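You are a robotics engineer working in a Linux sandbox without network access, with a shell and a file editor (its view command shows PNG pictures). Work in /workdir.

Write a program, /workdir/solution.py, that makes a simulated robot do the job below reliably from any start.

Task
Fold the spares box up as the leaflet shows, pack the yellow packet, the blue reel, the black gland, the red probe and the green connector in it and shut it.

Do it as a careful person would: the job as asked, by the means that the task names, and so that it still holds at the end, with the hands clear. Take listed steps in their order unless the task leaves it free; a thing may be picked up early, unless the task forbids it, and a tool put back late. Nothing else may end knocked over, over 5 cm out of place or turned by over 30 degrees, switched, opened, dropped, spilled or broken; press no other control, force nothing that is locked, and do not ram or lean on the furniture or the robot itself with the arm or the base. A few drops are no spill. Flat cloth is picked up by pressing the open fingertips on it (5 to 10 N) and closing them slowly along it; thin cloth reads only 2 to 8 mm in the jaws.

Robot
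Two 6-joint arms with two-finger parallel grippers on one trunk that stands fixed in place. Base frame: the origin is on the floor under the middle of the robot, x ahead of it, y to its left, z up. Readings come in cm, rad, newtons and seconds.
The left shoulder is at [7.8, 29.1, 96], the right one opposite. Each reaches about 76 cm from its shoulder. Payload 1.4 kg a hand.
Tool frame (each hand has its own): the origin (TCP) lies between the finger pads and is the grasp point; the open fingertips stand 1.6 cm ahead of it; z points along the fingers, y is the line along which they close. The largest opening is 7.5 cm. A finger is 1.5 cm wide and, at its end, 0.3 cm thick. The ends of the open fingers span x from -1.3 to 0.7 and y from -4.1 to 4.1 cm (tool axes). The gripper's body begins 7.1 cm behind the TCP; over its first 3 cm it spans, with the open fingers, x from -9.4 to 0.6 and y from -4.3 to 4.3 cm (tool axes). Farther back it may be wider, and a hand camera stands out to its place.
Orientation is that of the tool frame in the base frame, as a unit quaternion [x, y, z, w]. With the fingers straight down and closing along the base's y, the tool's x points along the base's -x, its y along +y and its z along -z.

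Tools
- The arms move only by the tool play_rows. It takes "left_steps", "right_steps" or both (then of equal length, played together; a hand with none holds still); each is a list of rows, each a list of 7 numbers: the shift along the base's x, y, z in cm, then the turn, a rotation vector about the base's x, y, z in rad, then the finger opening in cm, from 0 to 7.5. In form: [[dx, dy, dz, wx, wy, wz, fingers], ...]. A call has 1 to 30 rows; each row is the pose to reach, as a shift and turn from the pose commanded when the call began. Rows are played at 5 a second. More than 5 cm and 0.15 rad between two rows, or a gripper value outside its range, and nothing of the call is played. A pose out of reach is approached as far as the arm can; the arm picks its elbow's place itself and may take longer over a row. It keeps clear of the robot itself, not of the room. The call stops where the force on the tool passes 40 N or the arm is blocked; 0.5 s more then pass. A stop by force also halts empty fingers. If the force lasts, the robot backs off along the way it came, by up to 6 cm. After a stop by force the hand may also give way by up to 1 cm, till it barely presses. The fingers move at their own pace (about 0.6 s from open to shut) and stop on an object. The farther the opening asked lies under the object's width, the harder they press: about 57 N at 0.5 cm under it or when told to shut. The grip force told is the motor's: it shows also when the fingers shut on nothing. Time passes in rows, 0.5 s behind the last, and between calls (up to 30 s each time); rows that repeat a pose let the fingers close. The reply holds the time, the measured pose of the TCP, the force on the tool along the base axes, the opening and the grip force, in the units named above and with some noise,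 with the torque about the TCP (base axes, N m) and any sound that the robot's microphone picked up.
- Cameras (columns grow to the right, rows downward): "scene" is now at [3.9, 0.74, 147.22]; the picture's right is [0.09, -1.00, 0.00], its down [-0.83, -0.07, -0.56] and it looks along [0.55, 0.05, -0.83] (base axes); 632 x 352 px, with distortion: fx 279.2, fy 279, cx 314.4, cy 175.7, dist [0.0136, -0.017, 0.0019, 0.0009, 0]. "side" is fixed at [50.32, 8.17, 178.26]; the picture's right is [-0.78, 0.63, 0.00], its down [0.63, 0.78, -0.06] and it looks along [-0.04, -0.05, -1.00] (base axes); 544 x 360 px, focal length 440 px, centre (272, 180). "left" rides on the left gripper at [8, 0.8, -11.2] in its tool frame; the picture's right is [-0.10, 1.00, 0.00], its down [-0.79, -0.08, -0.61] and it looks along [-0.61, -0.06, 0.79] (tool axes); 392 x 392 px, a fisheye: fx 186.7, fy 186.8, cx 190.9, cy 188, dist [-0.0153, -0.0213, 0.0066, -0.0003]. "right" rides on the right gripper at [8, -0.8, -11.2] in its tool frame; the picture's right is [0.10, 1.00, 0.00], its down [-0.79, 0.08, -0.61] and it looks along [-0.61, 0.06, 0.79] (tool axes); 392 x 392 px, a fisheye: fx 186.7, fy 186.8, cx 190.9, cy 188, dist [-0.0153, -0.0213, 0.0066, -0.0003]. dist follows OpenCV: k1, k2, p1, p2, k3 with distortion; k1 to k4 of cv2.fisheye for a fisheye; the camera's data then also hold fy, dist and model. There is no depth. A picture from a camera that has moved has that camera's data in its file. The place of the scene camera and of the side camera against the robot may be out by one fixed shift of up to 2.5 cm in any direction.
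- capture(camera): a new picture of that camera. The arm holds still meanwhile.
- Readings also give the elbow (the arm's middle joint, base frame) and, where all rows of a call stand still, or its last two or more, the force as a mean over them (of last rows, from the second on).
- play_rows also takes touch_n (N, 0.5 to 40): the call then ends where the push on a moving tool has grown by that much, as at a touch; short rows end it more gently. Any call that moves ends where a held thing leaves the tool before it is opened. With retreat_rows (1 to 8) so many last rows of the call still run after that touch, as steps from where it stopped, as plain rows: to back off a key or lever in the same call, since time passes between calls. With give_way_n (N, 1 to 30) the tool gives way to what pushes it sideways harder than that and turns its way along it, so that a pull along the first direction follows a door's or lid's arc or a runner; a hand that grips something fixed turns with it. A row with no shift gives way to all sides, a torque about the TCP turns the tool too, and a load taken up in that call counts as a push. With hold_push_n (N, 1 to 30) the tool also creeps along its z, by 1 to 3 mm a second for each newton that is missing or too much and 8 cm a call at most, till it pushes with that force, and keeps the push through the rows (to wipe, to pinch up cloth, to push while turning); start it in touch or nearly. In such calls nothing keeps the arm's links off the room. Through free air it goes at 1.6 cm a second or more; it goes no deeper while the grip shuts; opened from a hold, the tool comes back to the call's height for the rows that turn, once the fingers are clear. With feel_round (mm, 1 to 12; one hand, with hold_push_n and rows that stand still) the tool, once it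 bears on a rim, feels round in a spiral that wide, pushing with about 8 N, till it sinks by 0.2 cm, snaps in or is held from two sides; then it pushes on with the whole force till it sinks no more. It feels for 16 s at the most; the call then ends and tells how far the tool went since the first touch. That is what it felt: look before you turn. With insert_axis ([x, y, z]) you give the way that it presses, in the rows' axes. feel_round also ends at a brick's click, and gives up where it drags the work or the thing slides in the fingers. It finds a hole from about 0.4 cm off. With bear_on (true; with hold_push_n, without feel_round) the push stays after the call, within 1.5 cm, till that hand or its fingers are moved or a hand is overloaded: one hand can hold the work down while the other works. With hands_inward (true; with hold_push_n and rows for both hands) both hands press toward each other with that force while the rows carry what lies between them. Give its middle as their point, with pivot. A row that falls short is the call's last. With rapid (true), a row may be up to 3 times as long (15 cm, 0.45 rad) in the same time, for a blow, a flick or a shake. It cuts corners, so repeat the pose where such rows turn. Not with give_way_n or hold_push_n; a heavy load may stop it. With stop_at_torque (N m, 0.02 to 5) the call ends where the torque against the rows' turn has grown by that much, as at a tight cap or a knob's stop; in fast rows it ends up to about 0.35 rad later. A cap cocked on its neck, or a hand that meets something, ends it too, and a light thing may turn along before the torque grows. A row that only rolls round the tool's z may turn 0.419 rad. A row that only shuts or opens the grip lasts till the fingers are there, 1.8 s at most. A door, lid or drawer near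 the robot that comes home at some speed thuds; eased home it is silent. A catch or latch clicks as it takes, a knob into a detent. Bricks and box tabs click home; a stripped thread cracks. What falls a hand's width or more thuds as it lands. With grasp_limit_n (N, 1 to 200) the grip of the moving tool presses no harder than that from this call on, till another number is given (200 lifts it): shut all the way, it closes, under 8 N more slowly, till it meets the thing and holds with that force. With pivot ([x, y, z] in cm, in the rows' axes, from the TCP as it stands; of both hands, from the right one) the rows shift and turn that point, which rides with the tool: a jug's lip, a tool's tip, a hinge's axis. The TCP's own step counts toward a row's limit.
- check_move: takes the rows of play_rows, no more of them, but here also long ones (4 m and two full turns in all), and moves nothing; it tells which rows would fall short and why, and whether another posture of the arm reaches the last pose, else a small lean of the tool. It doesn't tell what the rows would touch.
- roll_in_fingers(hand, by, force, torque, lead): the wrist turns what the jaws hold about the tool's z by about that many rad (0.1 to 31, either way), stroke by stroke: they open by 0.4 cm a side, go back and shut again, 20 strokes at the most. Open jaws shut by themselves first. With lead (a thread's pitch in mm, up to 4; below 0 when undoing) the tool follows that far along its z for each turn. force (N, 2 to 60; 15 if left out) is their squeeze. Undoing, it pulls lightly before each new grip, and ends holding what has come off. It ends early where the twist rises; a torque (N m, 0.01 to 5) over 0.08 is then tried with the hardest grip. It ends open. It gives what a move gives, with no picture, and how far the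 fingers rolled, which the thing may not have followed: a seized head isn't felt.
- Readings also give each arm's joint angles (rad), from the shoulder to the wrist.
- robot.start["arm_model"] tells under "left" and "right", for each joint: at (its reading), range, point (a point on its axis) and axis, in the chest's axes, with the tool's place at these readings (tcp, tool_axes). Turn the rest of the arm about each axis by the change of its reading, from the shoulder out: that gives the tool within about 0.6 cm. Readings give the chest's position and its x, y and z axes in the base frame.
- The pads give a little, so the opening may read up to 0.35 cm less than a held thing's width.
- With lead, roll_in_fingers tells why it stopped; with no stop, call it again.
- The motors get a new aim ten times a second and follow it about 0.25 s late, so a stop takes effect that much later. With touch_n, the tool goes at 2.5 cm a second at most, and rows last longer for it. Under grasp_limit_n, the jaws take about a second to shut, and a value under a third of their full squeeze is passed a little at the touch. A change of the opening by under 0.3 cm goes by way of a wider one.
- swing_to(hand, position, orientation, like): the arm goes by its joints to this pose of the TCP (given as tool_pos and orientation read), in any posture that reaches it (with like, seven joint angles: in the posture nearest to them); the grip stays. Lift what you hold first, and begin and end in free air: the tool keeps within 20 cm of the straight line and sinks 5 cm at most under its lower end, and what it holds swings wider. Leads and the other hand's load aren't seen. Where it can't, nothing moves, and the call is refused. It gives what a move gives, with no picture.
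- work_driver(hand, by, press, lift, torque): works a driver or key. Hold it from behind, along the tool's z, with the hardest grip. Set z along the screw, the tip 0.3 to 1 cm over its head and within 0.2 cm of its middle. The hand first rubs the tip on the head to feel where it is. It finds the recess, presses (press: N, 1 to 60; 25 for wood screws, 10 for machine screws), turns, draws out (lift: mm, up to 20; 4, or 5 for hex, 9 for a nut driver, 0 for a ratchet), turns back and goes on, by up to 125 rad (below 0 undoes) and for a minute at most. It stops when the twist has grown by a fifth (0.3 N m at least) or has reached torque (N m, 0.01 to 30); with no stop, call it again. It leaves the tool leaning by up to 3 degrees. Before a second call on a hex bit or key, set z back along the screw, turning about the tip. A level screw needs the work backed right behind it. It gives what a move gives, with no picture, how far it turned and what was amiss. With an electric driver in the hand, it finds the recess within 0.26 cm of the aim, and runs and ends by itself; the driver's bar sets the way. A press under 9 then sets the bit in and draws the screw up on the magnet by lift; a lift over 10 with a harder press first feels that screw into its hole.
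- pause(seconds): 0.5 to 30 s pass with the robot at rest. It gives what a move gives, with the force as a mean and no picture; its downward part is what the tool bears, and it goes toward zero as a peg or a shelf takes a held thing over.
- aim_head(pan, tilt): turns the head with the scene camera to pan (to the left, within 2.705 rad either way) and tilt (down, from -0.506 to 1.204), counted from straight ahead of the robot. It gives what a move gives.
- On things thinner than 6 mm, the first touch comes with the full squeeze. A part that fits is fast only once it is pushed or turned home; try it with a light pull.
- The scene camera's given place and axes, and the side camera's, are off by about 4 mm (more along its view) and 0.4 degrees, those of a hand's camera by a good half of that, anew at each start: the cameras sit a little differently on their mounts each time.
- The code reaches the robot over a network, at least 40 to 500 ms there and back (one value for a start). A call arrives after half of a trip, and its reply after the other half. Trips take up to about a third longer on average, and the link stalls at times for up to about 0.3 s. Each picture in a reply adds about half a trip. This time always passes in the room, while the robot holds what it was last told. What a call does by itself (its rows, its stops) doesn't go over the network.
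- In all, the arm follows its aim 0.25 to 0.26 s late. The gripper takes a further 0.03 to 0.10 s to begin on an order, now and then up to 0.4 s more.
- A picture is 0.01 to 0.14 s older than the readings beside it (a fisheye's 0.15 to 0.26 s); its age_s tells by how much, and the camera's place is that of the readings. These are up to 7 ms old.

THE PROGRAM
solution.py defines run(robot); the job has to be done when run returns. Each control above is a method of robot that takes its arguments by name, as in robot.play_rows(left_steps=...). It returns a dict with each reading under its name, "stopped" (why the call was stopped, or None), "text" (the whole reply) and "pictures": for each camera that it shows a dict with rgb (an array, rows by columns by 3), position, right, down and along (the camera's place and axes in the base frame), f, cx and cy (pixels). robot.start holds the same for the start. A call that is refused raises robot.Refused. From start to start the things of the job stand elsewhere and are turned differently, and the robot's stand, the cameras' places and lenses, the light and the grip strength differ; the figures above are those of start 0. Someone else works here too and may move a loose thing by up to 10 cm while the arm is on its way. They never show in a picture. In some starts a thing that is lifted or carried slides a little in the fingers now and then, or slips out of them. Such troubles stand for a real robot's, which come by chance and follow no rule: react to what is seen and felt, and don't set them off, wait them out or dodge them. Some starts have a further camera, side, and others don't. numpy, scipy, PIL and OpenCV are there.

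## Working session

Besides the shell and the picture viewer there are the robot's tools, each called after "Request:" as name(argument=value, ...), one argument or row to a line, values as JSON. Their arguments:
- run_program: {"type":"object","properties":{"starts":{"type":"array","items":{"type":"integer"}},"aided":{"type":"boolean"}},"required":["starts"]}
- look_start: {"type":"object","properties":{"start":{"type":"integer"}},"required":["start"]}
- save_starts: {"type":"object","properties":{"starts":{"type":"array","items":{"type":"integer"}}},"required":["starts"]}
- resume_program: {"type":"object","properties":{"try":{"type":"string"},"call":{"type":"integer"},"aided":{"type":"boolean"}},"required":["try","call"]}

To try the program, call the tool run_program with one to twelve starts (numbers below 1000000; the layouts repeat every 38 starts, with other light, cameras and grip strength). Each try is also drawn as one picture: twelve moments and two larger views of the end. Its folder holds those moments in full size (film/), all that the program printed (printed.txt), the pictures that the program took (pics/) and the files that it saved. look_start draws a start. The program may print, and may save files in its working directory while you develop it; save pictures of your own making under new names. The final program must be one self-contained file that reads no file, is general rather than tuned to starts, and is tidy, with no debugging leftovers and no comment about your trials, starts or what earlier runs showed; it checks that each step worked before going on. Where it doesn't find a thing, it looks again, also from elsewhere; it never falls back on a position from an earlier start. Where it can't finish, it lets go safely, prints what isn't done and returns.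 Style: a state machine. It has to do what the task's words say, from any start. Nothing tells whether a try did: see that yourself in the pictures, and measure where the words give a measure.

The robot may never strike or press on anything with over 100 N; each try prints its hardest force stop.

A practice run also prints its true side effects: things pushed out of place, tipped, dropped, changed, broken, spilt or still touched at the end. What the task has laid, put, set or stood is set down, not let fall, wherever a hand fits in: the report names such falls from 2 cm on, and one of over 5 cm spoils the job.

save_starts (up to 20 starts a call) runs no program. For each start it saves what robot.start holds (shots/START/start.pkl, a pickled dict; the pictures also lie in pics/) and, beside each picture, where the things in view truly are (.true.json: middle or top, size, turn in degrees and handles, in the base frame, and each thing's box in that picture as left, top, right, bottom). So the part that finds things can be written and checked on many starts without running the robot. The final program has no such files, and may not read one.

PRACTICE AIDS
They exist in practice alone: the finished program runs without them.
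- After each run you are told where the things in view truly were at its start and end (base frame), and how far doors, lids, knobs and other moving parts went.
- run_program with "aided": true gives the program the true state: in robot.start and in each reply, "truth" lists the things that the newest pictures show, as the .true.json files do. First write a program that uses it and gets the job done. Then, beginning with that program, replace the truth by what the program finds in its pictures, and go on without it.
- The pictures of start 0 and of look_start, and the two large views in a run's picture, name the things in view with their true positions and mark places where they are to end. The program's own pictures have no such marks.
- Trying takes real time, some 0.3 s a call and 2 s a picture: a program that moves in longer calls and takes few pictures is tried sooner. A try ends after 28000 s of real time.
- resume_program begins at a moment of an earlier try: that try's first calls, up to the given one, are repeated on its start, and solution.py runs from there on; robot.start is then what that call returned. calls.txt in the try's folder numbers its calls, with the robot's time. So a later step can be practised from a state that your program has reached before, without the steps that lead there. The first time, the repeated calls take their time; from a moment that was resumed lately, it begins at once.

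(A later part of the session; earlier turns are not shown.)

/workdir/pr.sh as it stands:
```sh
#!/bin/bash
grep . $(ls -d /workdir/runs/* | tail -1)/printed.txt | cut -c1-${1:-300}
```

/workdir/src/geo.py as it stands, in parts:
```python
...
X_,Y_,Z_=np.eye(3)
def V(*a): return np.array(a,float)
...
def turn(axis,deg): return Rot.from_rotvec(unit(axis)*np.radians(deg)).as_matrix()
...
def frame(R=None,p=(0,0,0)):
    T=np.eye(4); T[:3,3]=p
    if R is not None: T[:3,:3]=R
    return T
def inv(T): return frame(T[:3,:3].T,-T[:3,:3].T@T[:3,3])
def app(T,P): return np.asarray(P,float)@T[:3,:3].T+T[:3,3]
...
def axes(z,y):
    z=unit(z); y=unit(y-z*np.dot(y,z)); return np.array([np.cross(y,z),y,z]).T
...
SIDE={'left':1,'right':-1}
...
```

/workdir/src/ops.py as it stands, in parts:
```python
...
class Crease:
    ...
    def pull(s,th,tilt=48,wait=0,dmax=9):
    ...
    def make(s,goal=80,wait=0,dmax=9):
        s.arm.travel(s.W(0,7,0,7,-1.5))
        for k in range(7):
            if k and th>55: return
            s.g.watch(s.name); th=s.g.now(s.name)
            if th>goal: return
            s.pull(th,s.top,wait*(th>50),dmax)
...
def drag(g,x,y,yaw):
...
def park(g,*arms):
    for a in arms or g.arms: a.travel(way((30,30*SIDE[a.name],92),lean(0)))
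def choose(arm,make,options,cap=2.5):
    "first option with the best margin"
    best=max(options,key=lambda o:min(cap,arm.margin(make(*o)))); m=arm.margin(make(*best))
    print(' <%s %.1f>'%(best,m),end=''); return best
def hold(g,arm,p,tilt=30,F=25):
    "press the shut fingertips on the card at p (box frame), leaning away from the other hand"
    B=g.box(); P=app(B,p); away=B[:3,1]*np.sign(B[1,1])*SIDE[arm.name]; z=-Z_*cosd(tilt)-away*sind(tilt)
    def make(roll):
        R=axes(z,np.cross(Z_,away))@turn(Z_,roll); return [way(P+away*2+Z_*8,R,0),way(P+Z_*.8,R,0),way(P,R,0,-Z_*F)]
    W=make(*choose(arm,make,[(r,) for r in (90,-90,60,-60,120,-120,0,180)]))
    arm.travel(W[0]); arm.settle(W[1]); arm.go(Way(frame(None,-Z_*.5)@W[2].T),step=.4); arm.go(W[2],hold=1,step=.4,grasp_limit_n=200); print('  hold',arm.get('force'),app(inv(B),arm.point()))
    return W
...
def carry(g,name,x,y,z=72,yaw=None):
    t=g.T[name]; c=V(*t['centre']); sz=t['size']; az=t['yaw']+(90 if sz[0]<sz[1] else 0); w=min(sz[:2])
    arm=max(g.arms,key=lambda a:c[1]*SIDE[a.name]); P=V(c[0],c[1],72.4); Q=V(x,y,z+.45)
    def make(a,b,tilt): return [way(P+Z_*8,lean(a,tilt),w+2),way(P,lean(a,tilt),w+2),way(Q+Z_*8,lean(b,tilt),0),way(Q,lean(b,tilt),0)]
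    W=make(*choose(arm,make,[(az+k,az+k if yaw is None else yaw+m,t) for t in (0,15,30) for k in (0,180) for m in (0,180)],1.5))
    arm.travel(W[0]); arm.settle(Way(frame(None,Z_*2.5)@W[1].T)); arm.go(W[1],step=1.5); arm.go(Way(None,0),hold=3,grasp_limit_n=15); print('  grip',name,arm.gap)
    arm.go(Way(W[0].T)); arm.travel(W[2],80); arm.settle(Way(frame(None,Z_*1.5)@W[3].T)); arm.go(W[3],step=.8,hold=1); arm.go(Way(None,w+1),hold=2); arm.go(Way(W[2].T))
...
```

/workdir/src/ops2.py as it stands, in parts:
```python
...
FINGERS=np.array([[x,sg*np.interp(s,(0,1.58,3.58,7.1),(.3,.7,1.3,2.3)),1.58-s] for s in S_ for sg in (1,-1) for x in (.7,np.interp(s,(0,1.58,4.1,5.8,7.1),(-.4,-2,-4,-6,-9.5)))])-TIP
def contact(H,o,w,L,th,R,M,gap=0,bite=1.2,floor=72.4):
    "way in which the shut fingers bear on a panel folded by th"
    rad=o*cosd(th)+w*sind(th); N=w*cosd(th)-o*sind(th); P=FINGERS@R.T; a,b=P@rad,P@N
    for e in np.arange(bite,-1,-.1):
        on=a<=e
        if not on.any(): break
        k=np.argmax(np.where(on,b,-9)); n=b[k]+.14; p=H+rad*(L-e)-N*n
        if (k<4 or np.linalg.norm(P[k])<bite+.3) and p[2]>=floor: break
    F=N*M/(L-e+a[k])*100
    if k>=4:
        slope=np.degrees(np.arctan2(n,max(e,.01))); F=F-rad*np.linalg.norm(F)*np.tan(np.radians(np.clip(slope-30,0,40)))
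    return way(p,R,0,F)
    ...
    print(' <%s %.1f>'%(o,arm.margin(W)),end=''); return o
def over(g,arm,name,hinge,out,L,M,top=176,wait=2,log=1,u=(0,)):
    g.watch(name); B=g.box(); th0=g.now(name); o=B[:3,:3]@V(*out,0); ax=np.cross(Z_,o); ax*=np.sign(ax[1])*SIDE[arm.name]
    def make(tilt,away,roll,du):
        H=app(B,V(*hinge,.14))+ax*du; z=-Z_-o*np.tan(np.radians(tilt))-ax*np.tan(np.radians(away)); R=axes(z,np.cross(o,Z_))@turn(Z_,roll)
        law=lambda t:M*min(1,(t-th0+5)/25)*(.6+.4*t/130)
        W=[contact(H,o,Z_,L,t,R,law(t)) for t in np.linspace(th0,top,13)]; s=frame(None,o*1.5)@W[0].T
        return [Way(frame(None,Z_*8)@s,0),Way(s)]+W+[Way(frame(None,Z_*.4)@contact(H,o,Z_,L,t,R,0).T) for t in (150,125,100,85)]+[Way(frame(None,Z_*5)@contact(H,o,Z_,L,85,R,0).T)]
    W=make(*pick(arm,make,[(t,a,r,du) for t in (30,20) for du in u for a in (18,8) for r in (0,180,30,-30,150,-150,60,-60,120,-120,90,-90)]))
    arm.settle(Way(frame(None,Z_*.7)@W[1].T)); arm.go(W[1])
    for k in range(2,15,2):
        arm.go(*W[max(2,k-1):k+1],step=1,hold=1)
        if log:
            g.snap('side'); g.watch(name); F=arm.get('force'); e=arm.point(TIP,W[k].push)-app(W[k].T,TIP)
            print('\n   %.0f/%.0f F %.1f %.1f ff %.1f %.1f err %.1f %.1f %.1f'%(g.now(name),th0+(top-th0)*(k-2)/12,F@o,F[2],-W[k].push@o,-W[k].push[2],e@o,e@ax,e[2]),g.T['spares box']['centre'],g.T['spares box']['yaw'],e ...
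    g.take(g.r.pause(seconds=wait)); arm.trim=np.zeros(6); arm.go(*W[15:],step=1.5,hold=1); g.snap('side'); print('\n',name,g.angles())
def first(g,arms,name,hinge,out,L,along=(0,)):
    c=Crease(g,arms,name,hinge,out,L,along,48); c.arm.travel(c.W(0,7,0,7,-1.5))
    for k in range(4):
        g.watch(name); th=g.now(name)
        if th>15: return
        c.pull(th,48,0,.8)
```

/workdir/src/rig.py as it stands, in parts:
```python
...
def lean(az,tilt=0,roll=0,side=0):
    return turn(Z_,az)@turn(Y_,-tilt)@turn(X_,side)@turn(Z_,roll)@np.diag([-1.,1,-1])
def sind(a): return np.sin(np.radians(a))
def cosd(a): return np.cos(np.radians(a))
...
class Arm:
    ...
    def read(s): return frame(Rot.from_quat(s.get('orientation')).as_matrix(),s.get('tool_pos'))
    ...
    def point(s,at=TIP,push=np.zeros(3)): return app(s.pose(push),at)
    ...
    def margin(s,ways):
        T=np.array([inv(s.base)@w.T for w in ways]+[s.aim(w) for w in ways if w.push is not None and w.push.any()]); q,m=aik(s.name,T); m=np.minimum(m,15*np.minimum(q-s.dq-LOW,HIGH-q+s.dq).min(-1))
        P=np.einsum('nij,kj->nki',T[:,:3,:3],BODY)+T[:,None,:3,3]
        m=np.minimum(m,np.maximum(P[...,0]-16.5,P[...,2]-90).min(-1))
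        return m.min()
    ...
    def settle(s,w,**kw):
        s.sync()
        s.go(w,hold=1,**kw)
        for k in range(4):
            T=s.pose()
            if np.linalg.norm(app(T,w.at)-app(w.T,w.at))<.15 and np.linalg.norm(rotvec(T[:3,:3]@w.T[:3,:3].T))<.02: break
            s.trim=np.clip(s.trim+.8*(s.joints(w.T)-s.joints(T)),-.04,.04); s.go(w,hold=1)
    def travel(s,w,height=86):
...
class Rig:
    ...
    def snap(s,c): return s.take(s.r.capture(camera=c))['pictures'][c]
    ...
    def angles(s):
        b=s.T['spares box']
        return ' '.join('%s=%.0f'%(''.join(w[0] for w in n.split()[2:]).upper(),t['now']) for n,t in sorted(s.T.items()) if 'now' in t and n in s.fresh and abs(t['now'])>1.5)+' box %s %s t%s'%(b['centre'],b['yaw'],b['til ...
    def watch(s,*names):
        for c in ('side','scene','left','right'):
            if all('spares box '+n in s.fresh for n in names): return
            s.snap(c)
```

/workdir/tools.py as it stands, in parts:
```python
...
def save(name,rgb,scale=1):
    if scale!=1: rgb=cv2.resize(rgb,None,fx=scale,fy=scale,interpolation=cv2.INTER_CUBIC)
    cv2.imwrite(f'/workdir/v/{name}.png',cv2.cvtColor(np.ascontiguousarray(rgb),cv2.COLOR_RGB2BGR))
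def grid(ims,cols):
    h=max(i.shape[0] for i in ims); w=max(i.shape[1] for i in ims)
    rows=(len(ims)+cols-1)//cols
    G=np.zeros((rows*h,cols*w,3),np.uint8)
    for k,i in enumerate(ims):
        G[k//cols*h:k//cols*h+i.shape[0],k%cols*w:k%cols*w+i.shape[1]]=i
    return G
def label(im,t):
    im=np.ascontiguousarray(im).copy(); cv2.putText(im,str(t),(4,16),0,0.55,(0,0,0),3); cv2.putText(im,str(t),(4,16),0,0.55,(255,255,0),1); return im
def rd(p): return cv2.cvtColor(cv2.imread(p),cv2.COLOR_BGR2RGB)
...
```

```bash
cd /workdir; python - <<'E'
s=open('src/ops2.py').read()
s=s.replace("for t in (30,20) for du in u","for t in (20,10,0,-10,-20) for du in u")
s=s.replace("def first(g,arms,name,hinge,out,L,along=(0,)):","def first(g,arms,name,hinge,out,L,along=(0,),goal=25):").replace("if th>15: return","if th>goal: return").replace("c.pull(th,48,0,.8)","c.pull(th,48,0,.8 if goal<25 else 1.5)")
open('src/ops2.py','w').write(s)
E
cat > solution.py <<'E'
import sys; sys.path.insert(0,'/workdir/src')
from ops2 import *
def run(robot):
    g=Rig(robot,33); park(g)
    carry(g,'yellow packet',50,36); park(g); g.snap('side'); drag(g,40,6,190); park(g); g.snap('side')
    first(g,[g.left],'inner wall',(0,-12.93),(0,-1),4.92,goal=14)
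    for n,sx in (('left',-1),('right',1)):
        first(g,[g.left],n+' side',(9.15*sx,0),(sx,0),5.1,(0,-2,2,-4,4))
    park(g); g.snap('side')
    W=hold(g,g.right,V(0,4,.28),25)
    over(g,g.left,'left side',(-9.15,-3),(-1,0),5.1,.3)
    g.right.go(W[1],W[0]); park(g); g.snap('side')
    W=hold(g,g.left,V(0,-4,.28),25)
    over(g,g.right,'right side',(9.15,3),(1,0),5.1,.3)
    g.left.go(W[1],W[0]); park(g)
    g.snap('side'); print(g.angles()); print('\n'*3000)
E
python fake.py "(40,5,188)" "{'left side':30,'right side':30}" | grep -v '^$' | grep -v "^   [0-9]" | cut -c1-100
```

```text
 <(24.0, 24.0, 0) 4.7>  grip yellow packet 0.0
 <(0,) 11.6> <(0,) 7.2>drag BW=20 FW=20 IW=20 LBE=20 LFE=20 LLW=20 LS=30 L=20 LF=20 RBE=20 RFE=20 RL
inner wall left (0, 1, -10, np.float64(2.9537891523655526))
left side left (4, 1, 10, np.float64(1.9452349440018821))
right side left (0, -1, -20, np.float64(3.4408623496031066))
 <(-90,) 8.1>  hold [0.7, -1.0, 0.2] [ 4.56 10.45 -8.34]
 <(0, 18, 120, 0) 3.3>
 left side BW=20 FW=20 IW=20 LBE=20 LFE=20 LLW=20 LS=30 L=20 LF=20 RBE=20 RFE=20 RLW=20 RS=30 WT=20 
 <(90,) 15.2>  hold [-0.4, 0.6, 1.2] [  3.23 -10.49  -5.94]
 <(10, 18, -60, 0) 2.3>
 right side BW=20 FW=20 IW=20 LBE=20 LFE=20 LLW=20 LS=30 L=20 LF=20 RBE=20 RFE=20 RLW=20 RS=30 WT=20
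BW=20 FW=20 IW=20 LBE=20 LFE=20 LLW=20 LS=30 L=20 LF=20 RBE=20 RFE=20 RLW=20 RS=30 WT=20 box [40, 5,
91 146.6
```

Request:
run_program(
  starts=[33],
  aided=true,
)

```text
start 33: the program ran to its end; ended at 273 s after 164 calls; force stops 0; side effects: none; picture: runs/046_start33/film.png
truly, at the start (base frame, cm): spares box middle [39.9, 2.1, 72.1], turned -176.0 degrees; yellow packet middle [37.2, 27.1, 73.0], turned 24.0 degrees; spares box inside top [39.9, 1.9, 72.3], turned -176.0 degrees; blue reel middle [60.2, 26.9, 72.9], turned -42.0 degrees; black gland middle [33.8, 36.4, 73.1], turned 178.0 degrees; red probe middle [52.7, -43.5, 73.0], turned 3.0 degrees; green connector middle [60.2, -18.3, 73.0], turned -63.0 degrees; surge arrester socket middle [37.0, -58.5, 74.3], turned -83.0 degrees; black plug-in fuse middle [35.0, -66.0, 73.1], turned -86.0 degrees; black fuse holder middle [50.0, -60.5, 75.1], turned -94.0 degrees; red fuse holder middle [50.0, -66.5, 75.1], turned -85.0 degrees; red plug-in fuse middle [35.0, -72.0, 73.1], turned -98.0 degrees; spares box right front ear middle [27.5, 11.0, 72.1], turned to -0.0 degrees (shut 90.0, open 0.0); spares box inner wall middle [38.8, 17.5, 72.1], turned to -0.0 degrees (shut 90.0, open 0.0); spares box wall top middle [39.0, 14.7, 72.1], turned to -0.0 degrees (shut 90.0, open 0.0); spares box front wall middle [39.2, 11.8, 72.1], turned to -0.0 degrees (shut 90.0, open 0.0)
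truly, at the end (base frame, cm): spares box middle [39.5, 4.8, 72.1], turned -171.0 degrees; yellow packet middle [50.0, 36.1, 73.0], turned 24.0 degrees; spares box inside top [39.5, 4.7, 72.3], turned -171.0 degrees; blue reel middle [60.2, 26.9, 72.9], turned -42.0 degrees; black gland middle [33.8, 36.4, 73.1], turned 178.0 degrees; red probe middle [52.7, -43.5, 73.0], turned 3.0 degrees; green connector middle [60.2, -18.3, 73.0], turned -63.0 degrees; spares box inner wall middle [37.2, 19.9, 73.2], turned to 24.6 degrees (shut 90.0, open 0.0); spares box right lid wing middle [31.9, -15.8, 72.2], turned to 0.2 degrees (shut 90.0, open 0.0); spares box wall top middle [37.6, 17.3, 72.2], turned to -0.4 degrees (shut 90.0, open 0.0); spares box right front ear middle [27.2, 12.8, 73.9], turned to 0.0 degrees (shut 90.0, open 0.0); spares box lid flap middle [43.6, -22.5, 72.2], turned to 0.1 degrees (shut 90.0, open 0.0); spares box front wall middle [38.0, 14.4, 72.2], turned to 0.1 degrees (shut 90.0, open 0.0); spares box lid middle [42.3, -13.9, 72.2], turned to -0.0 degrees (shut 90.0, open 0.0); spares box left front ear middle [48.6, 15.7, 74.6], turned to -29.7 degrees (shut 90.0, open 0.0); spares box right back ear middle [30.1, -6.4, 74.0], turned to 0.2 degrees (shut 90.0, open 0.0)
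truly, parts that move: spares box right front ear turns from 90 (shut) to 0 (open) degrees: -0 at the start, -0 to 0.1 on the way, 0 at the end; spares box inner wall turns from 90 (shut) to 0 (open) degrees: -0 at the start, -0 to 57.1 on the way, 24.6 at the end; spares box wall top turns from 90 (shut) to 0 (open) degrees: -0 at the start, -0.5 to 8.5 on the way, -0.4 at the end; spares box front wall turns from 90 (shut) to 0 (open) degrees: -0 at the start, -0.1 to 0.4 on the way, 0.1 at the end; spares box right lid wing turns from 90 (shut) to 0 (open) degrees: 0 at the start, 0 to 0.2 on the way, 0.2 at the end; spares box lid flap turns from 90 (shut) to 0 (open) degrees: 0 at the start, 0 to 0.1 on the way, 0.1 at the end; spares box lid turns from 90 (shut) to 0 (open) degrees: 0 at the start, -0.1 to 0.1 on the way, -0 at the end; spares box right back ear turns from 90 (shut) to 0 (open) degrees: 0 at the start, 0 to 0.2 on the way, 0.2 at the end
```

```bash
cd /workdir; ./pr.sh 250
```

```text
 <(24.0, 24.0, 0) 4.7>  grip yellow packet 3.35
 <(0,) 10.9> <(0,) 7.2>drag  box [40.2, 5.1, 72.2] -172.0 t0
inner wall left (0, 1, -10, np.float64(3.0097488228250824))
 touch(-0.80 0.25 a-3 g6.47 f0)>0 grip(-0.58 0.25 a-2 g6.00 f6)>0 sweep(-0.67 0.24 a3 g5.37 f8)>3 up(-0.50 0.39 a47 g3.89 f0)>12 [57] rest 12 IW=12 box [40.1, 5.2, 72.2] -172.0 t0
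 touch(-0.85 0.20 a-2 g6.41 f0)>12 grip(-0.45 0.18 a-1 g5.11 f10)>14 up(-0.28 0.42 a48 g4.41 f8)>57 [65] rest 25 IW=25 box [40.2, 5.1, 72.2] -172.0 t0
left side left (4, 1, 10, np.float64(1.805301811604373))
 touch(-0.54 0.37 a-3 g6.70 f0)>0 grip(0.20 0.15 a-2 g5.27 f15)>0 sweep(0.33 0.19 a4 g4.92 f4)>6 up(0.13 0.45 a48 g4.66 f7)>50 [51] rest 20 IW=25 LS=20 box [40.1, 5.2, 72.1] -172.0 t0
 touch(-1.44 0.20 a-1 g7.24 f0)>20 grip(-1.30 0.20 a-1 g6.25 f9)>20 up(-0.62 0.56 a48 g4.23 f11)>73 [81] rest 36 IW=25 LS=36 box [39.6, 4.9, 72.1] -171.0 t0
right side left (0, -1, -20, np.float64(3.8555832006869935))
 touch(-0.86 0.19 a-3 g6.57 f0)>0 grip(-0.36 0.32 a-3 g5.98 f0)>0 sweep(-0.26 0.32 a4 g5.71 f6)>8 STOP: the held thing left the tool; the comman up(0.87 1.38 a51 g3.88 f0)>20 [58] rest 20 IW=25 LS=36 RS=20 box [39.1, 4.7, 72.1] -171.0 t0
 sync [-0.04 -0.02 -0.04] touch(-1.51 0.20 a-2 g7.20 f0)>20 grip(-1.48 0.20 a-2 g6.08 f9)>20 up(-0.51 0.63 a48 g3.66 f8)>85 [80] rest 41 IW=25 LS=35 RS=41 box [39.5, 4.8, 72.2] -171.0 t0
 <(-90,) 8.4>  hold [-0.7, -0.1, 24.3] [ 0.    4.38 -0.35]
 <(0, 18, 150, 0) 1.9>
   40/35 F 2.4 -0.2 ff 1.1 -0.3 err -0.3 0.2 -0.2 [39.5, 4.8, 72.1] -171.0
   78/59 F 5.0 1.5 ff 5.8 0.5 err -1.5 0.2 0.2 [39.5, 4.8, 72.1] -171.0
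   98/82 F 4.4 1.2 ff 5.3 0.6 err -1.3 0.2 -0.3 [39.5, 4.8, 72.1] -171.0
   135/106 F 5.3 1.2 ff 6.6 1.8 err -2.2 0.3 -0.5 [39.5, 4.8, 72.1] -171.0
   138/129 F 6.2 2.7 ff 5.4 4.4 err -0.9 0.3 -0.2 [39.5, 4.8, 72.1] -171.0
   143/153 F 3.8 8.5 ff 3.3 6.4 err 0.0 0.3 0.7 [39.5, 4.8, 72.1] -171.0
   148/176 F 0.0 13.8 ff 0.7 9.6 err 0.5 0.2 1.7 [39.5, 4.8, 72.1] -171.0
 left side LBE=-29 LFE=-30 LS=88 RS=41 box [39.5, 4.8, 72.1] -171.0 t0
 <(90,) 15.5>  hold [-1.0, 0.8, 25.1] [ 0.26 -4.36 -0.28]
   check bot's body; short by 3.3 cm and 0.0 rad; another posture of the arm reaches the last pose)
   check bot's body; short by 2.4 cm and 0.0 rad; another posture of the arm reaches the last pose)
 <(20, 18, 60, 0) 1.7>
   40/41 F 2.2 2.4 ff 1.1 -0.2 err -0.0 -0.1 0.3 [39.5, 4.8, 72.1] -171.0
   85/64 F 2.1 3.4 ff 6.0 1.5 err -1.7 -0.1 1.0 [39.5, 4.8, 72.1] -171.0
   45/86 F 0.1 0.3 ff 5.3 2.0 err -2.9 0.2 1.0 [39.5, 4.8, 72.1] -171.0
   45/109 F 1.0 2.0 ff 5.2 2.2 err -3.2 0.4 1.1 [39.5, 4.8, 72.1] -171.0
   45/131 F 0.8 0.7 ff 5.3 4.6 err -2.4 1.2 0.1 [39.5, 4.8, 72.1] -171.0
   45/154 F 2.0 2.0 ff 3.7 7.4 err -0.0 2.2 -1.7 [39.5, 4.8, 72.1] -171.0
   45/176 F 3.1 15.8 ff 0.6 8.6 err 0.5 2.0 -0.5 [39.5, 4.8, 72.1] -171.0
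 right side IW=25 LFE=-30 LS=88 RS=45 box [39.5, 4.8, 72.1] -171.0 t0
IW=25 LFE=-30 box [39.5, 4.8, 72.1] -171.0 t0
```

```bash
cd /workdir
python -c "
from tools import *
fs=sorted(glob.glob('runs/046_start33/pics/*_side.png'))
print([f[-12:-9] for f in fs])
save('a',grid([label(cv2.resize(rd(f)[90:290,170:420],None,fx=1.7,fy=1.7,interpolation=cv2.INTER_CUBIC),f[-12:]) for f in fs[5:14]],3),1)
"; grep "truly\|turns" runs/046_start33/*.txt | grep -o "spares box left [a-z]* *[a-z]* turns[^;]*" | head; ls runs/046_start33
```

```text
['000', '021', '036', '118', '135', '138', '140', '142', '144', '146', '148', '152', '156', '176', '178', '181', '183', '185', '187', '189', '192', '197']
calls.txt
film
film.png
pics
printed.txt
solution.py
```

View /workdir/v/a.png

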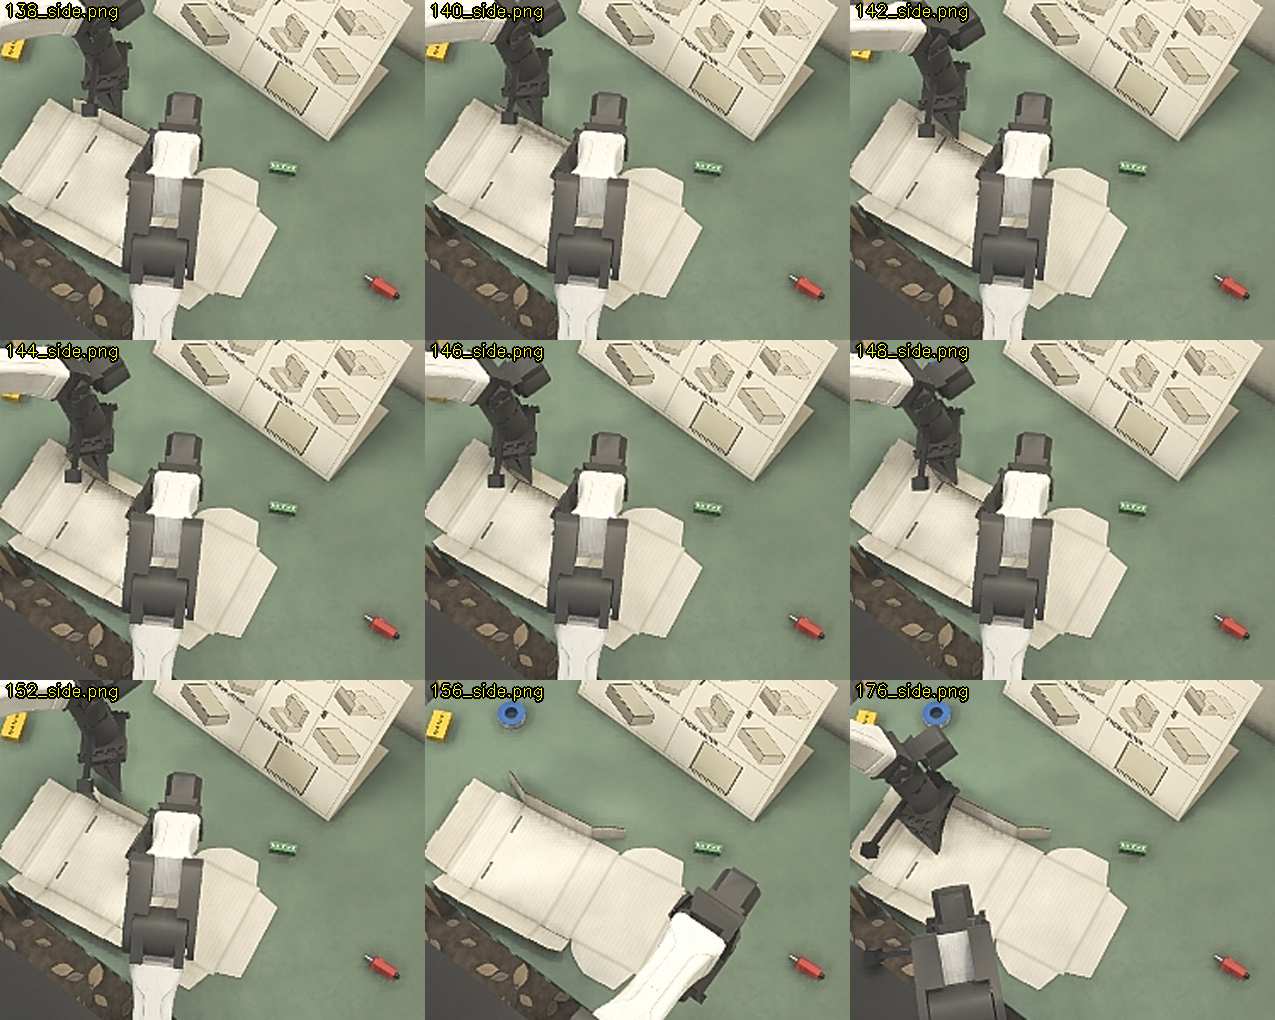

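```bash
cd /workdir; python - <<'E'
s=open('src/ops2.py').read()
s=s.replace("gap=0,bite=1.2,floor=72.4","gap=0,bite=1.8,floor=72.4")
s=s.replace("def over(g,arm,name,hinge,out,L,M,top=176,wait=2,log=1,u=(0,)):","def over(g,arm,name,hinge,out,L,M,top=176,wait=2,log=1,u=(0,),end=1):")
s=s.replace("law=lambda t:M*min(1,(t-th0+5)/25)*(.6+.4*t/130)","law=lambda t:M*min(1,(t-th0+5)/40)*(.5+.5*t/130)*(1+(end-1)*max(0,t-top+20)/20)")
s=s.replace("for t in (20,10,0,-10,-20) for du in u","for t in (10,0,-10,-20) for du in u")
s=s.replace("for t in (150,125,100,85)]","for t in np.linspace(top,85,5)[1:]]")
s+='''
def ear(g,arm,sx,sy,top=145,r=4.2,h=2.6,log=0):
    name='%s %s ear'%('right' if sx>0 else 'left','back' if sy>0 else 'front'); side=name.split()[0]+' side'; g.watch(side,name); B=g.box()
    th=g.now(side); f0=g.now(name)
    def pt(f,r,n,th=90):
        d=V(-sx*sind(f),sy*cosd(f),0); N=V(sx*cosd(f),sy*sind(f),0)
        return app(B,V(sx*(9.15+h*cosd(th)),sy*6.83,h)+d*r+N*n)
    def make(az,tilt):
        rad=pt(70,r,0)-V(6,30*SIDE[arm.name],0); rad[2]=0
        R=turn(B[:3,0],-sy*18)@turn(np.cross(rad,Z_),tilt)@lean(az*SIDE[arm.name])
        W=[way(pt(f0,r,2.3,th)+Z_*4.5,R,0),way(pt(f0,r,2.3,th),R,0)]+[way(pt(f,r,.7),R,0) for f in np.linspace(f0,top,11)]
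        return W+[way(pt(f,r,.9),R,0) for f in np.linspace(top,70,5)[1:]]+[way(pt(70,r,1.2)+Z_*4.5,R,0)]
    W=make(*choose(arm,make,[(a,t) for t in (0,8,16,24) for a in (70,55,40)],1.5))
    arm.travel(W[0]); arm.go(W[1]); arm.go(*W[2:13],step=1.5,hold=1)
    arm.go(*W[13:],step=1.5); g.snap('side'); print(name,g.angles())
def front(g,arm,M=.3,r=3.4):
    g.watch('front wall','inner wall','wall top'); B=g.box(); Y=B[:3,1]
    def make(sg,t0):
        def R(t): return axes(Y*sind(t)-Z_*cosd(t),sg*Y)
        def W(y,z,t,gap=0,F=0,a=0): return way(app(B,(0,y,z)),R(t),gap,F*(Y*cosd(a)-Z_*sind(a)),V(.15,sg*(gap/2+.15),1.58))
        A=[W(-20,6,t0),W(-19.5,.6,t0),W(-16.5,.6,t0)]
        L=[W(-7.15-r*cosd(a),.14+r*sind(a),t0-a/12,0,2,a-90) for a,r in ((15,9),(30,8.7),(45,8.6),(60,8.6),(75,8.6),(90,8.6))]
        O=[]
        for a in (25,45,65,85,100,115,130,145,160):
            wt=np.interp(a,(0,90,180),(0,20,90)); y=-7.15+.65*sind(wt)+r*sind(a)+.25*cosd(a); z=5.27+.65*cosd(wt)+r*cosd(a)+.15*sind(a); t=np.interp(a,(45,90,135,160),(t0-8,20,8,0))
            gap=max(0,(y+7.3+np.interp(a,(60,100),(1,0)))/cosd(t)-.15)*min(1,a/65)
            O.append(W(y-.5*(a>150)*cosd(a),z,t,gap,M/r*100*np.interp(a,(0,60,100,160),(.5,1,1,.5)),min(a,np.interp(a,(90,160),(90,40)))))
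        return A+L+O+[W(-6.2,2.2,0,1),W(-5.6,2.2,0,2.5),W(-5.6,8,0,2.5)]
    W=make(*choose(arm,make,[(sg,t) for t in (40,30) for sg in (1,-1)]))
    def say(k): g.snap('side'); print(k,[round(g.now(n)) for n in ('front wall','wall top','inner wall','left side','right side','left front ear','right front ear')],g.T['spares box']['centre'],arm.get('force'),arm.gap,arm.get('finger_force'),app(inv(B),arm.point(w.at))-app(inv(B)@w.T,w.at))
    arm.travel(W[0]); arm.go(W[1],hold=1,step=1.5); arm.go(*W[2:8],step=1.5)
    for k,w in enumerate(W[8:-2]):
        arm.go(w,step=1.2,hold=1,grasp_limit_n=40); say(k)
    arm.go(Way(None,0),hold=3,grasp_limit_n=40); say('sq'); print(g.st['text'][-300:])
    arm.go(W[-2],hold=1); arm.go(W[-1]); g.snap('side'); print('rel',g.angles())
'''
open('src/ops2.py','w').write(s)
E
cat > solution.py <<'E'
import sys; sys.path.insert(0,'/workdir/src')
from ops2 import *
def run(robot):
    g=Rig(robot,33); g.snap('side'); print(g.angles())
    W=hold(g,g.left,V(0,-4,.28),25)
    over(g,g.right,'right side',(9.15,3),(1,0),5.1,.18,top=148,end=2.2)
    ear(g,g.right,1,1); ear(g,g.right,-1,1)
    g.left.go(W[1],W[0]); park(g); g.snap('side')
    W=hold(g,g.right,V(0,2,.28),25)
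    ear(g,g.left,-1,-1); ear(g,g.left,1,-1)
    front(g,g.left)
    g.right.go(W[1],W[0]); park(g)
    g.snap('side'); print(g.angles()); print('\n'*3000)
E
python fake.py "(39.5,4.8,189)" "{'left side':88,'right side':41,'left back ear':-30,'left front ear':-30}" | grep -v '^$' | grep -v "^ *[0-9]" | cut -c1-60; grep -n capture runs/046_start33/calls.txt | tail -12
```

```text
BW=20 FW=20 IW=20 LBE=-30 LFE=-30 LLW=20 LS=88 L=20 LF=20 RB
 <(90,) 15.6>  hold [-0.4, 0.6, 1.2] [  3.21 -10.66  -5.83]
 <(10, 18, -30, 0) 2.9>
 right side BW=20 FW=20 IW=20 LBE=-30 LFE=-30 LLW=20 LS=88 L
 <(70, 0) 3.3>right back ear BW=20 FW=20 IW=20 LBE=-30 LFE=-
 <(70, 8) 3.6>left back ear BW=20 FW=20 IW=20 LBE=-30 LFE=-3
 <(-90,) 7.7>  hold [0.7, -1.0, 0.2] [ 4.68  8.69 -8.55]
 <(70, 0) 8.2>left front ear BW=20 FW=20 IW=20 LBE=-30 LFE=-
 <(70, 0) 3.5>right front ear BW=20 FW=20 IW=20 LBE=-30 LFE=
 <(-1, 40) 10.2>0 [20, 20, 20, 88, 41, -30, 20] [39.5, 4.8, 
sq [20, 20, 20, 88, 41, -30, 20] [39.5, 4.8, 72.1] [-0.4, 0.
rel BW=20 FW=20 IW=20 LBE=-30 LFE=-30 LLW=20 LS=88 L=20 LF=2
BW=20 FW=20 IW=20 LBE=-30 LFE=-30 LLW=20 LS=88 L=20 LF=20 RB
120:120 202.4 s capture
123:123 208.7 s capture
127:127 216.6 s capture
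145:145 247.6 s capture
147:147 250.1 s capture
149:149 251.3 s capture
151:151 252.6 s capture
153:153 254.3 s capture
155:155 256.0 s capture
157:157 257.9 s capture
160:160 264.2 s capture
164:164 272.7 s capture
```

Request:
resume_program(
  try="046_start33",
  call=127,
  aided=true,
)

```text
start 33: the program ran to its end; ended at 359 s after 103 calls; force stops 0; side effects: none; picture: runs/047_start33/film.png
truly, at the start (base frame, cm): spares box middle [39.9, 2.1, 72.1], turned -176.0 degrees; yellow packet middle [37.2, 27.1, 73.0], turned 24.0 degrees; spares box inside top [39.9, 1.9, 72.3], turned -176.0 degrees; blue reel middle [60.2, 26.9, 72.9], turned -42.0 degrees; black gland middle [33.8, 36.4, 73.1], turned 178.0 degrees; red probe middle [52.7, -43.5, 73.0], turned 3.0 degrees; green connector middle [60.2, -18.3, 73.0], turned -63.0 degrees; surge arrester socket middle [37.0, -58.5, 74.3], turned -83.0 degrees; black plug-in fuse middle [35.0, -66.0, 73.1], turned -86.0 degrees; black fuse holder middle [50.0, -60.5, 75.1], turned -94.0 degrees; red fuse holder middle [50.0, -66.5, 75.1], turned -85.0 degrees; red plug-in fuse middle [35.0, -72.0, 73.1], turned -98.0 degrees; spares box right front ear middle [27.5, 11.0, 72.1], turned to -0.0 degrees (shut 90.0, open 0.0); spares box inner wall middle [38.8, 17.5, 72.1], turned to -0.0 degrees (shut 90.0, open 0.0); spares box wall top middle [39.0, 14.7, 72.1], turned to -0.0 degrees (shut 90.0, open 0.0); spares box front wall middle [39.2, 11.8, 72.1], turned to -0.0 degrees (shut 90.0, open 0.0)
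truly, at the end (base frame, cm): spares box middle [39.8, 4.5, 72.2], turned -170.0 degrees; yellow packet middle [50.1, 36.1, 73.0], turned 24.0 degrees; spares box inside top [39.8, 4.3, 72.3], turned -170.0 degrees; blue reel middle [60.2, 26.9, 72.9], turned -42.0 degrees; black gland middle [33.8, 36.4, 73.1], turned 178.0 degrees; red probe middle [52.7, -43.5, 73.0], turned 3.0 degrees; green connector middle [60.2, -18.3, 73.0], turned -63.0 degrees; spares box inner wall middle [38.0, 14.4, 79.2], turned to 44.4 degrees (shut 90.0, open 0.0); spares box wall top middle [37.9, 14.8, 76.4], turned to 7.3 degrees (shut 90.0, open 0.0); spares box right lid wing middle [32.7, -16.3, 72.2], turned to 0.5 degrees (shut 90.0, open 0.0); spares box lid flap middle [44.7, -22.8, 72.2], turned to 0.1 degrees (shut 90.0, open 0.0); spares box right front ear middle [31.8, 10.6, 75.2], turned to 78.6 degrees (shut 90.0, open 0.0); spares box front wall middle [38.3, 13.1, 74.2], turned to 51.4 degrees (shut 90.0, open 0.0); spares box lid middle [43.1, -14.2, 72.2], turned to -0.0 degrees (shut 90.0, open 0.0); spares box left front ear middle [45.1, 12.9, 75.1], turned to 80.2 degrees (shut 90.0, open 0.0); spares box right back ear middle [32.2, -6.7, 74.7], turned to 3.6 degrees (shut 90.0, open 0.0)
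truly, parts that move: spares box right front ear turns from 90 (shut) to 0 (open) degrees: -0 at the start, -20.3 to 133.4 on the way, 78.6 at the end; spares box inner wall turns from 90 (shut) to 0 (open) degrees: -0 at the start, -0 to 77.2 on the way, 44.4 at the end; spares box wall top turns from 90 (shut) to 0 (open) degrees: -0 at the start, -0 to 19.1 on the way, 7.3 at the end; spares box front wall turns from 90 (shut) to 0 (open) degrees: -0 at the start, -1.1 to 93.9 on the way, 51.4 at the end; spares box right lid wing turns from 90 (shut) to 0 (open) degrees: 0 at the start, 0 to 0.6 on the way, 0.5 at the end; spares box lid flap turns from 90 (shut) to 0 (open) degrees: 0 at the start, 0 to 0.2 on the way, 0.1 at the end; spares box lid turns from 90 (shut) to 0 (open) degrees: 0 at the start, -0.1 to 0.1 on the way, -0 at the end; spares box right back ear turns from 90 (shut) to 0 (open) degrees: 0 at the start, -20.2 to 18.1 on the way, 3.6 at the end
```

```bash
cd /workdir; ./pr.sh 250
```

```text
IW=25 LFE=-31 WT=4 box [39.5, 4.9, 72.2] -171.0 t0
 <(90,) 15.6> sync [0.   0.04 0.01]  hold [-0.6, 1.3, 25.2] [ 0.03 -4.29 -0.27]
 sync [-0.01 -0.02  0.01] <(10, 18, -60, 0) 2.2>
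   38/38 F 0.3 0.1 ff 0.4 -0.1 err -0.1 -0.4 0.1 [39.5, 4.9, 72.1] -171.0
   46/56 F 3.4 0.7 ff 1.9 0.1 err 0.4 -0.3 -0.2 [39.5, 4.9, 72.1] -171.0
   66/75 F 4.9 2.5 ff 3.0 0.2 err 0.3 -0.2 0.2 [39.5, 4.9, 72.1] -171.0
   93/93 F 3.8 1.3 ff 3.1 0.3 err -0.3 -0.3 0.4 [39.5, 4.9, 72.1] -171.0
   113/111 F 3.4 1.0 ff 3.1 1.2 err -0.3 -0.3 0.1 [39.5, 4.9, 72.1] -171.0
   134/130 F 3.3 1.4 ff 4.0 3.3 err -0.5 -0.3 -0.1 [39.5, 4.9, 72.1] -171.0
   142/148 F 6.4 10.5 ff 7.0 11.2 err -0.1 -0.3 0.2 [39.5, 4.9, 72.1] -171.0
 right side IW=25 LFE=-31 LS=88 RBE=-7 RFE=-7 RS=82 WT=4 box [39.5, 4.9, 72.1] -171.0 t0
 <(70, 0) 3.3>right back ear IW=25 LFE=-31 LS=88 RBE=4 RFE=-7 RS=82 WT=4 box [39.7, 4.9, 72.1] -170.0 t0
 <(70, 8) 3.2>left back ear IW=25 LBE=69 LFE=-30 LS=84 RFE=-7 RS=82 WT=4 box [39.7, 4.9, 72.1] -170.0 t0
 <(-90,) 7.2>  hold [-0.2, 0.2, 25.3] [ 0.12  2.39 -0.48]
 <(70, 0) 8.2>left front ear IW=25 LBE=69 LFE=68 LS=86 RBE=4 RS=82 WT=4 box [39.8, 4.9, 72.1] -170.0 t0
 <(70, 0) 3.2>right front ear IW=25 LBE=69 LS=86 RBE=4 RFE=68 RS=76 WT=4 box [39.8, 4.9, 72.1] -170.0 t0
 <(-1, 40) 10.2>0 [66, 14, 43, 75, 71, 82, 80] [39.8, 4.9, 72.1] [-0.9, 2.5, -0.8] 0.0 14.1 [0.08 0.07 0.11]
1 [81, 12, 41, 75, 71, 87, 86] [39.8, 4.9, 72.1] [2.4, 1.4, -0.2] 1.18 0.1 [0.04 1.11 0.34]
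2 [74, 16, 54, 75, 71, 85, 83] [39.8, 4.9, 72.1] [-0.5, 0.7, 5.0] 2.95 0.0 [-0.01  1.28  0.9 ]
3 [63, 19, 73, 75, 71, 80, 78] [39.8, 4.9, 72.1] [-1.2, 1.1, 11.0] 4.74 0.0 [-0.08  1.33  1.54]
4 [63, 18, 74, 75, 71, 81, 79] [39.8, 4.9, 72.1] [-1.3, 1.1, 15.4] 4.3 0.1 [-0.11  0.91  1.93]
5 [69, 18, 75, 75, 71, 83, 88] [39.8, 4.9, 72.1] [-1.0, 0.2, 17.2] 3.7 0.1 [-0.15  1.19  2.36]
6 [84, 16, 75, 76, 74, 101, 111] [39.8, 4.9, 72.1] [-2.2, -1.4, 11.7] 3.41 0.1 [-0.25  2.65  2.68]
7 [94, 16, 75, 80, 80, 116, 128] [39.8, 4.9, 72.1] [-3.4, -0.7, 11.4] 2.99 0.0 [-0.26  3.71  2.78]
8 [94, 17, 75, 80, 80, 116, 128] [39.8, 4.9, 72.1] [-2.1, -0.2, 11.7] 2.34 0.0 [-0.29  3.86  3.15]
9 [94, 17, 75, 81, 81, 116, 128] [39.8, 4.9, 72.1] [-1.7, 0.4, 12.9] 1.53 0.0 [-0.23  3.58  3.27]
10 [93, 18, 75, 81, 81, 116, 128] [39.8, 4.9, 72.1] [-1.2, -3.8, 12.9] 0.99 0.1 [-0.33  3.85  3.29]
sq [93, 18, 75, 81, 81, 116, 128] [39.8, 4.9, 72.1] [-0.9, -2.4, 11.2] 0.0 37.7 [-0.34  3.33  3.16]
taken
rel FW=58 IW=57 LBE=69 LFE=82 LS=81 RFE=81 RS=79 WT=10 box [39.8, 4.9, 72.1] -170.0 t0
FW=51 IW=44 LFE=80 RBE=4 RFE=79 WT=7 box [39.8, 4.5, 72.2] -170.0 t0
```

```bash
cd /workdir
cat >> src/ops2.py <<'E'
def inward(B,arm,lean_):
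    "fingers close along the box's X, the hand leans away from the other one"
    to=-B[:3,1]*np.sign(B[1,1])*SIDE[arm.name]; z=-Z_*cosd(lean_)+to*sind(lean_); return axes(z,np.cross(z,-to))
def hold(g,arm,p,tilt=30,F=25):
    B=g.box(); P=app(B,p); R=inward(B,arm,tilt); at=V(.6,0,1.58)
    W=[way(P+Z_*8,R,0,at=at),way(P+Z_*.8,R,0,at=at),way(P,R,0,-Z_*F,at)]; print(' <%.1f>'%arm.margin(W),end='')
    arm.travel(W[0]); arm.settle(W[1]); arm.go(Way(frame(None,-Z_*.5)@W[2].T),step=.4); arm.go(W[2],hold=1,step=.4,grasp_limit_n=200); print('  hold',arm.get('force'),app(inv(B),arm.point(at)))
    return W
def ear(g,arm,sx,sy,r=3.8,h=2.4,shut=1.0,log=0):
    name='%s %s ear'%('right' if sx>0 else 'left','back' if sy>0 else 'front'); side=name.split()[0]+' side'; g.watch(side,name); B=g.box()
    th=g.now(side); f0=g.now(name)
    def make(lean_,tilt):
        R=turn(B[:3,1],tilt)@inward(B,arm,lean_); sg=-np.sign(R[:,1]@B[:3,0])*sx
        def W(f,n,gap,up=0,F=0):
            d=V(-sx*sind(f),sy*cosd(f),0); N=V(sx*cosd(f),sy*sind(f),0)
            return way(app(B,V(sx*9.15,sy*6.83,h+up)+d*r+N*n),R,gap,-B[:3,:3]@N*F,V(.15,sg*gap/2,1.58))
        A=[W(f0,2.6,0,4.5),W(f0,2.6,0)]+[W(f,1,gap,0,1) for f,gap in zip(np.linspace(f0,60,5),(0,0,1,3,5.5))]
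        A+=[W(f,n,gap,0,1.5) for f,n,gap in ((80,1,6),(100,1,5.5),(115,.8,4.6),(130,.6,3.8))]
        mid=lambda gap,up=0,y=3.5:way(app(B,V(sx*(9.15-gap/2+.3),sy*y,h+up)),R,gap)
        return A+[mid(2.6,0,3.8),mid(shut),mid(3.5,0,4),W(110,1,5.5),W(85,1.2,6),W(85,1.2,6,5)]
    W=make(*choose(arm,make,[(l,t) for l in (30,22) for t in (0,8,-8)],1.5))
    def say(k):
        if log: g.snap('side'); g.watch(name); print('   ',k,'%.0f %.0f'%(g.now(name),g.now(side)),arm.gap,arm.get('finger_force'),app(inv(B),arm.point(W[k].at))-app(inv(B)@W[k].T,W[k].at))
    arm.travel(W[0]); arm.settle(W[1]); say(1); arm.go(*W[2:7],step=1.5,hold=1); say(6); arm.go(*W[7:11],step=1.2,hold=1); say(10); arm.go(*W[11:13],step=.8,hold=3,grasp_limit_n=25); say(12)
    arm.go(*W[13:],step=1.5); g.snap('side'); print(name,g.angles())
def front(g,arm,M=.25,r=3.4):
    g.watch('front wall','inner wall','wall top'); B=g.box(); Y=B[:3,1]
    def make(sg,t0):
        def R(t): return axes(Y*sind(t)-Z_*cosd(t),sg*Y)
        def W(y,z,t,gap=0,F=0,a=0): return way(app(B,(0,y,z)),R(t),gap,F*(Y*cosd(a)-Z_*sind(a)),V(.15,sg*(gap/2+.15),1.58))
        A=[W(-20,6,t0),W(-19.5,.6,t0),W(-16.5,.6,t0)]
        L=[W(-7.15-r*cosd(a),.14+r*sind(a),t0,0,2,a-90) for a,r in ((15,9),(30,8.7),(45,8.5),(60,8.3),(75,8.3),(90,8.3))]
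        O=[W(-5.3,8.3,t0,7,3,0),W(-4.3,7.6,t0,7,4,20)]
        for a in (65,85,100,115,130,145,160):
            wt=np.interp(a,(0,90,180),(0,20,90)); y=-7.15+.65*sind(wt)+r*sind(a)+.25*cosd(a); z=5.27+.65*cosd(wt)+r*cosd(a)+.15*sind(a); t=np.interp(a,(85,135,160),(t0,15,0))
            gap=(y+7.3)/cosd(t)-.15
            O.append(W(y,z,t,gap,M/r*100*np.interp(a,(0,60,100,160),(.5,1,1.2,.7)),np.interp(a,(65,100,160),(45,65,40))))
        return A+L+O+[W(-6.2,2.2,0,1),W(-5.6,2.2,0,2.5),W(-5.6,8,0,2.5)]
    W=make(*choose(arm,make,[(sg,t) for t in (35,30) for sg in (1,-1)]))
    def say(k): g.snap('side'); print(k,[round(g.now(n)) for n in ('front wall','wall top','inner wall','left side','right side','left front ear','right front ear')],g.T['spares box']['centre'],arm.get('force'),arm.gap,arm.get('finger_force'),app(inv(B),arm.point(w.at))-app(inv(B)@w.T,w.at))
    arm.travel(W[0]); arm.go(W[1],hold=1,step=1.5); arm.go(*W[2:8],step=1.5)
    for k,w in enumerate(W[8:-2]):
        arm.go(w,step=1.2,hold=1,grasp_limit_n=40); say(k)
    arm.go(Way(None,0),hold=3,grasp_limit_n=40); print(g.st['text'][-200:]); say('sq')
    arm.go(W[-2],hold=1); arm.go(W[-1]); g.snap('side'); print('rel',g.angles())
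E
cat > solution.py <<'E'
import sys; sys.path.insert(0,'/workdir/src')
from ops2 import *
def run(robot):
    g=Rig(robot,33); g.snap('side'); print(g.angles())
    W=hold(g,g.left,V(0,-5,.28))
    over(g,g.right,'right side',(9.15,3),(1,0),5.1,.18,top=152,end=2.8,log=0)
    ear(g,g.right,1,1,log=1); ear(g,g.right,-1,1,log=1)
    g.left.go(W[1],W[0]); park(g); g.snap('side')
    W=hold(g,g.right,V(0,4.5,.28))
    ear(g,g.left,-1,-1,log=1); ear(g,g.left,1,-1,log=1)
    front(g,g.left)
    g.right.go(W[1],W[0]); park(g)
    g.snap('side'); print(g.angles()); print('\n'*3000)
E
python fake.py "(39.5,4.8,189)" "{'left side':88,'right side':41,'left back ear':-30,'left front ear':-30}" | grep -v '^$' | grep -v "^ *[0-9]" | cut -c1-60
```

```text
BW=20 FW=20 IW=20 LBE=-30 LFE=-30 LLW=20 LS=88 L=20 LF=20 RB
 <11.4>  hold [-0.4, 0.6, 1.2] [  6.35 -11.93  -4.69]
 <(10, 18, -30, 0) 2.9>
 right side BW=20 FW=20 IW=20 LBE=-30 LFE=-30 LLW=20 LS=88 L
 <(30, 0) 9.5>    1 20 41 0.0 0.0 [ 0.01  0.   -0.  ]
right back ear BW=20 FW=20 IW=20 LBE=-30 LFE=-30 LLW=20 LS=8
 <(30, 8) 3.6>    1 -30 88 0.0 0.0 [ 0.01  0.   -0.  ]
left back ear BW=20 FW=20 IW=20 LBE=-30 LFE=-30 LLW=20 LS=88
 <11.0>  hold [0.7, -1.0, 0.2] [ 7.87 10.85 -6.97]
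 <(30, 0) 9.9>    1 -30 88 0.0 0.1 [ 0.03 -0.01 -0.01]
left front ear BW=20 FW=20 IW=20 LBE=-30 LFE=-30 LLW=20 LS=8
 <(30, 0) 4.6>    1 20 41 0.0 0.1 [ 0.02 -0.02 -0.01]
right front ear BW=20 FW=20 IW=20 LBE=-30 LFE=-30 LLW=20 LS=
 <(-1, 35) 10.2>0 [20, 20, 20, 88, 41, -30, 20] [39.5, 4.8, 
sq [20, 20, 20, 88, 41, -30, 20] [39.5, 4.8, 72.1] [-0.4, 0.
rel BW=20 FW=20 IW=20 LBE=-30 LFE=-30 LLW=20 LS=88 L=20 LF=2
BW=20 FW=20 IW=20 LBE=-30 LFE=-30 LLW=20 LS=88 L=20 LF=20 RB
```

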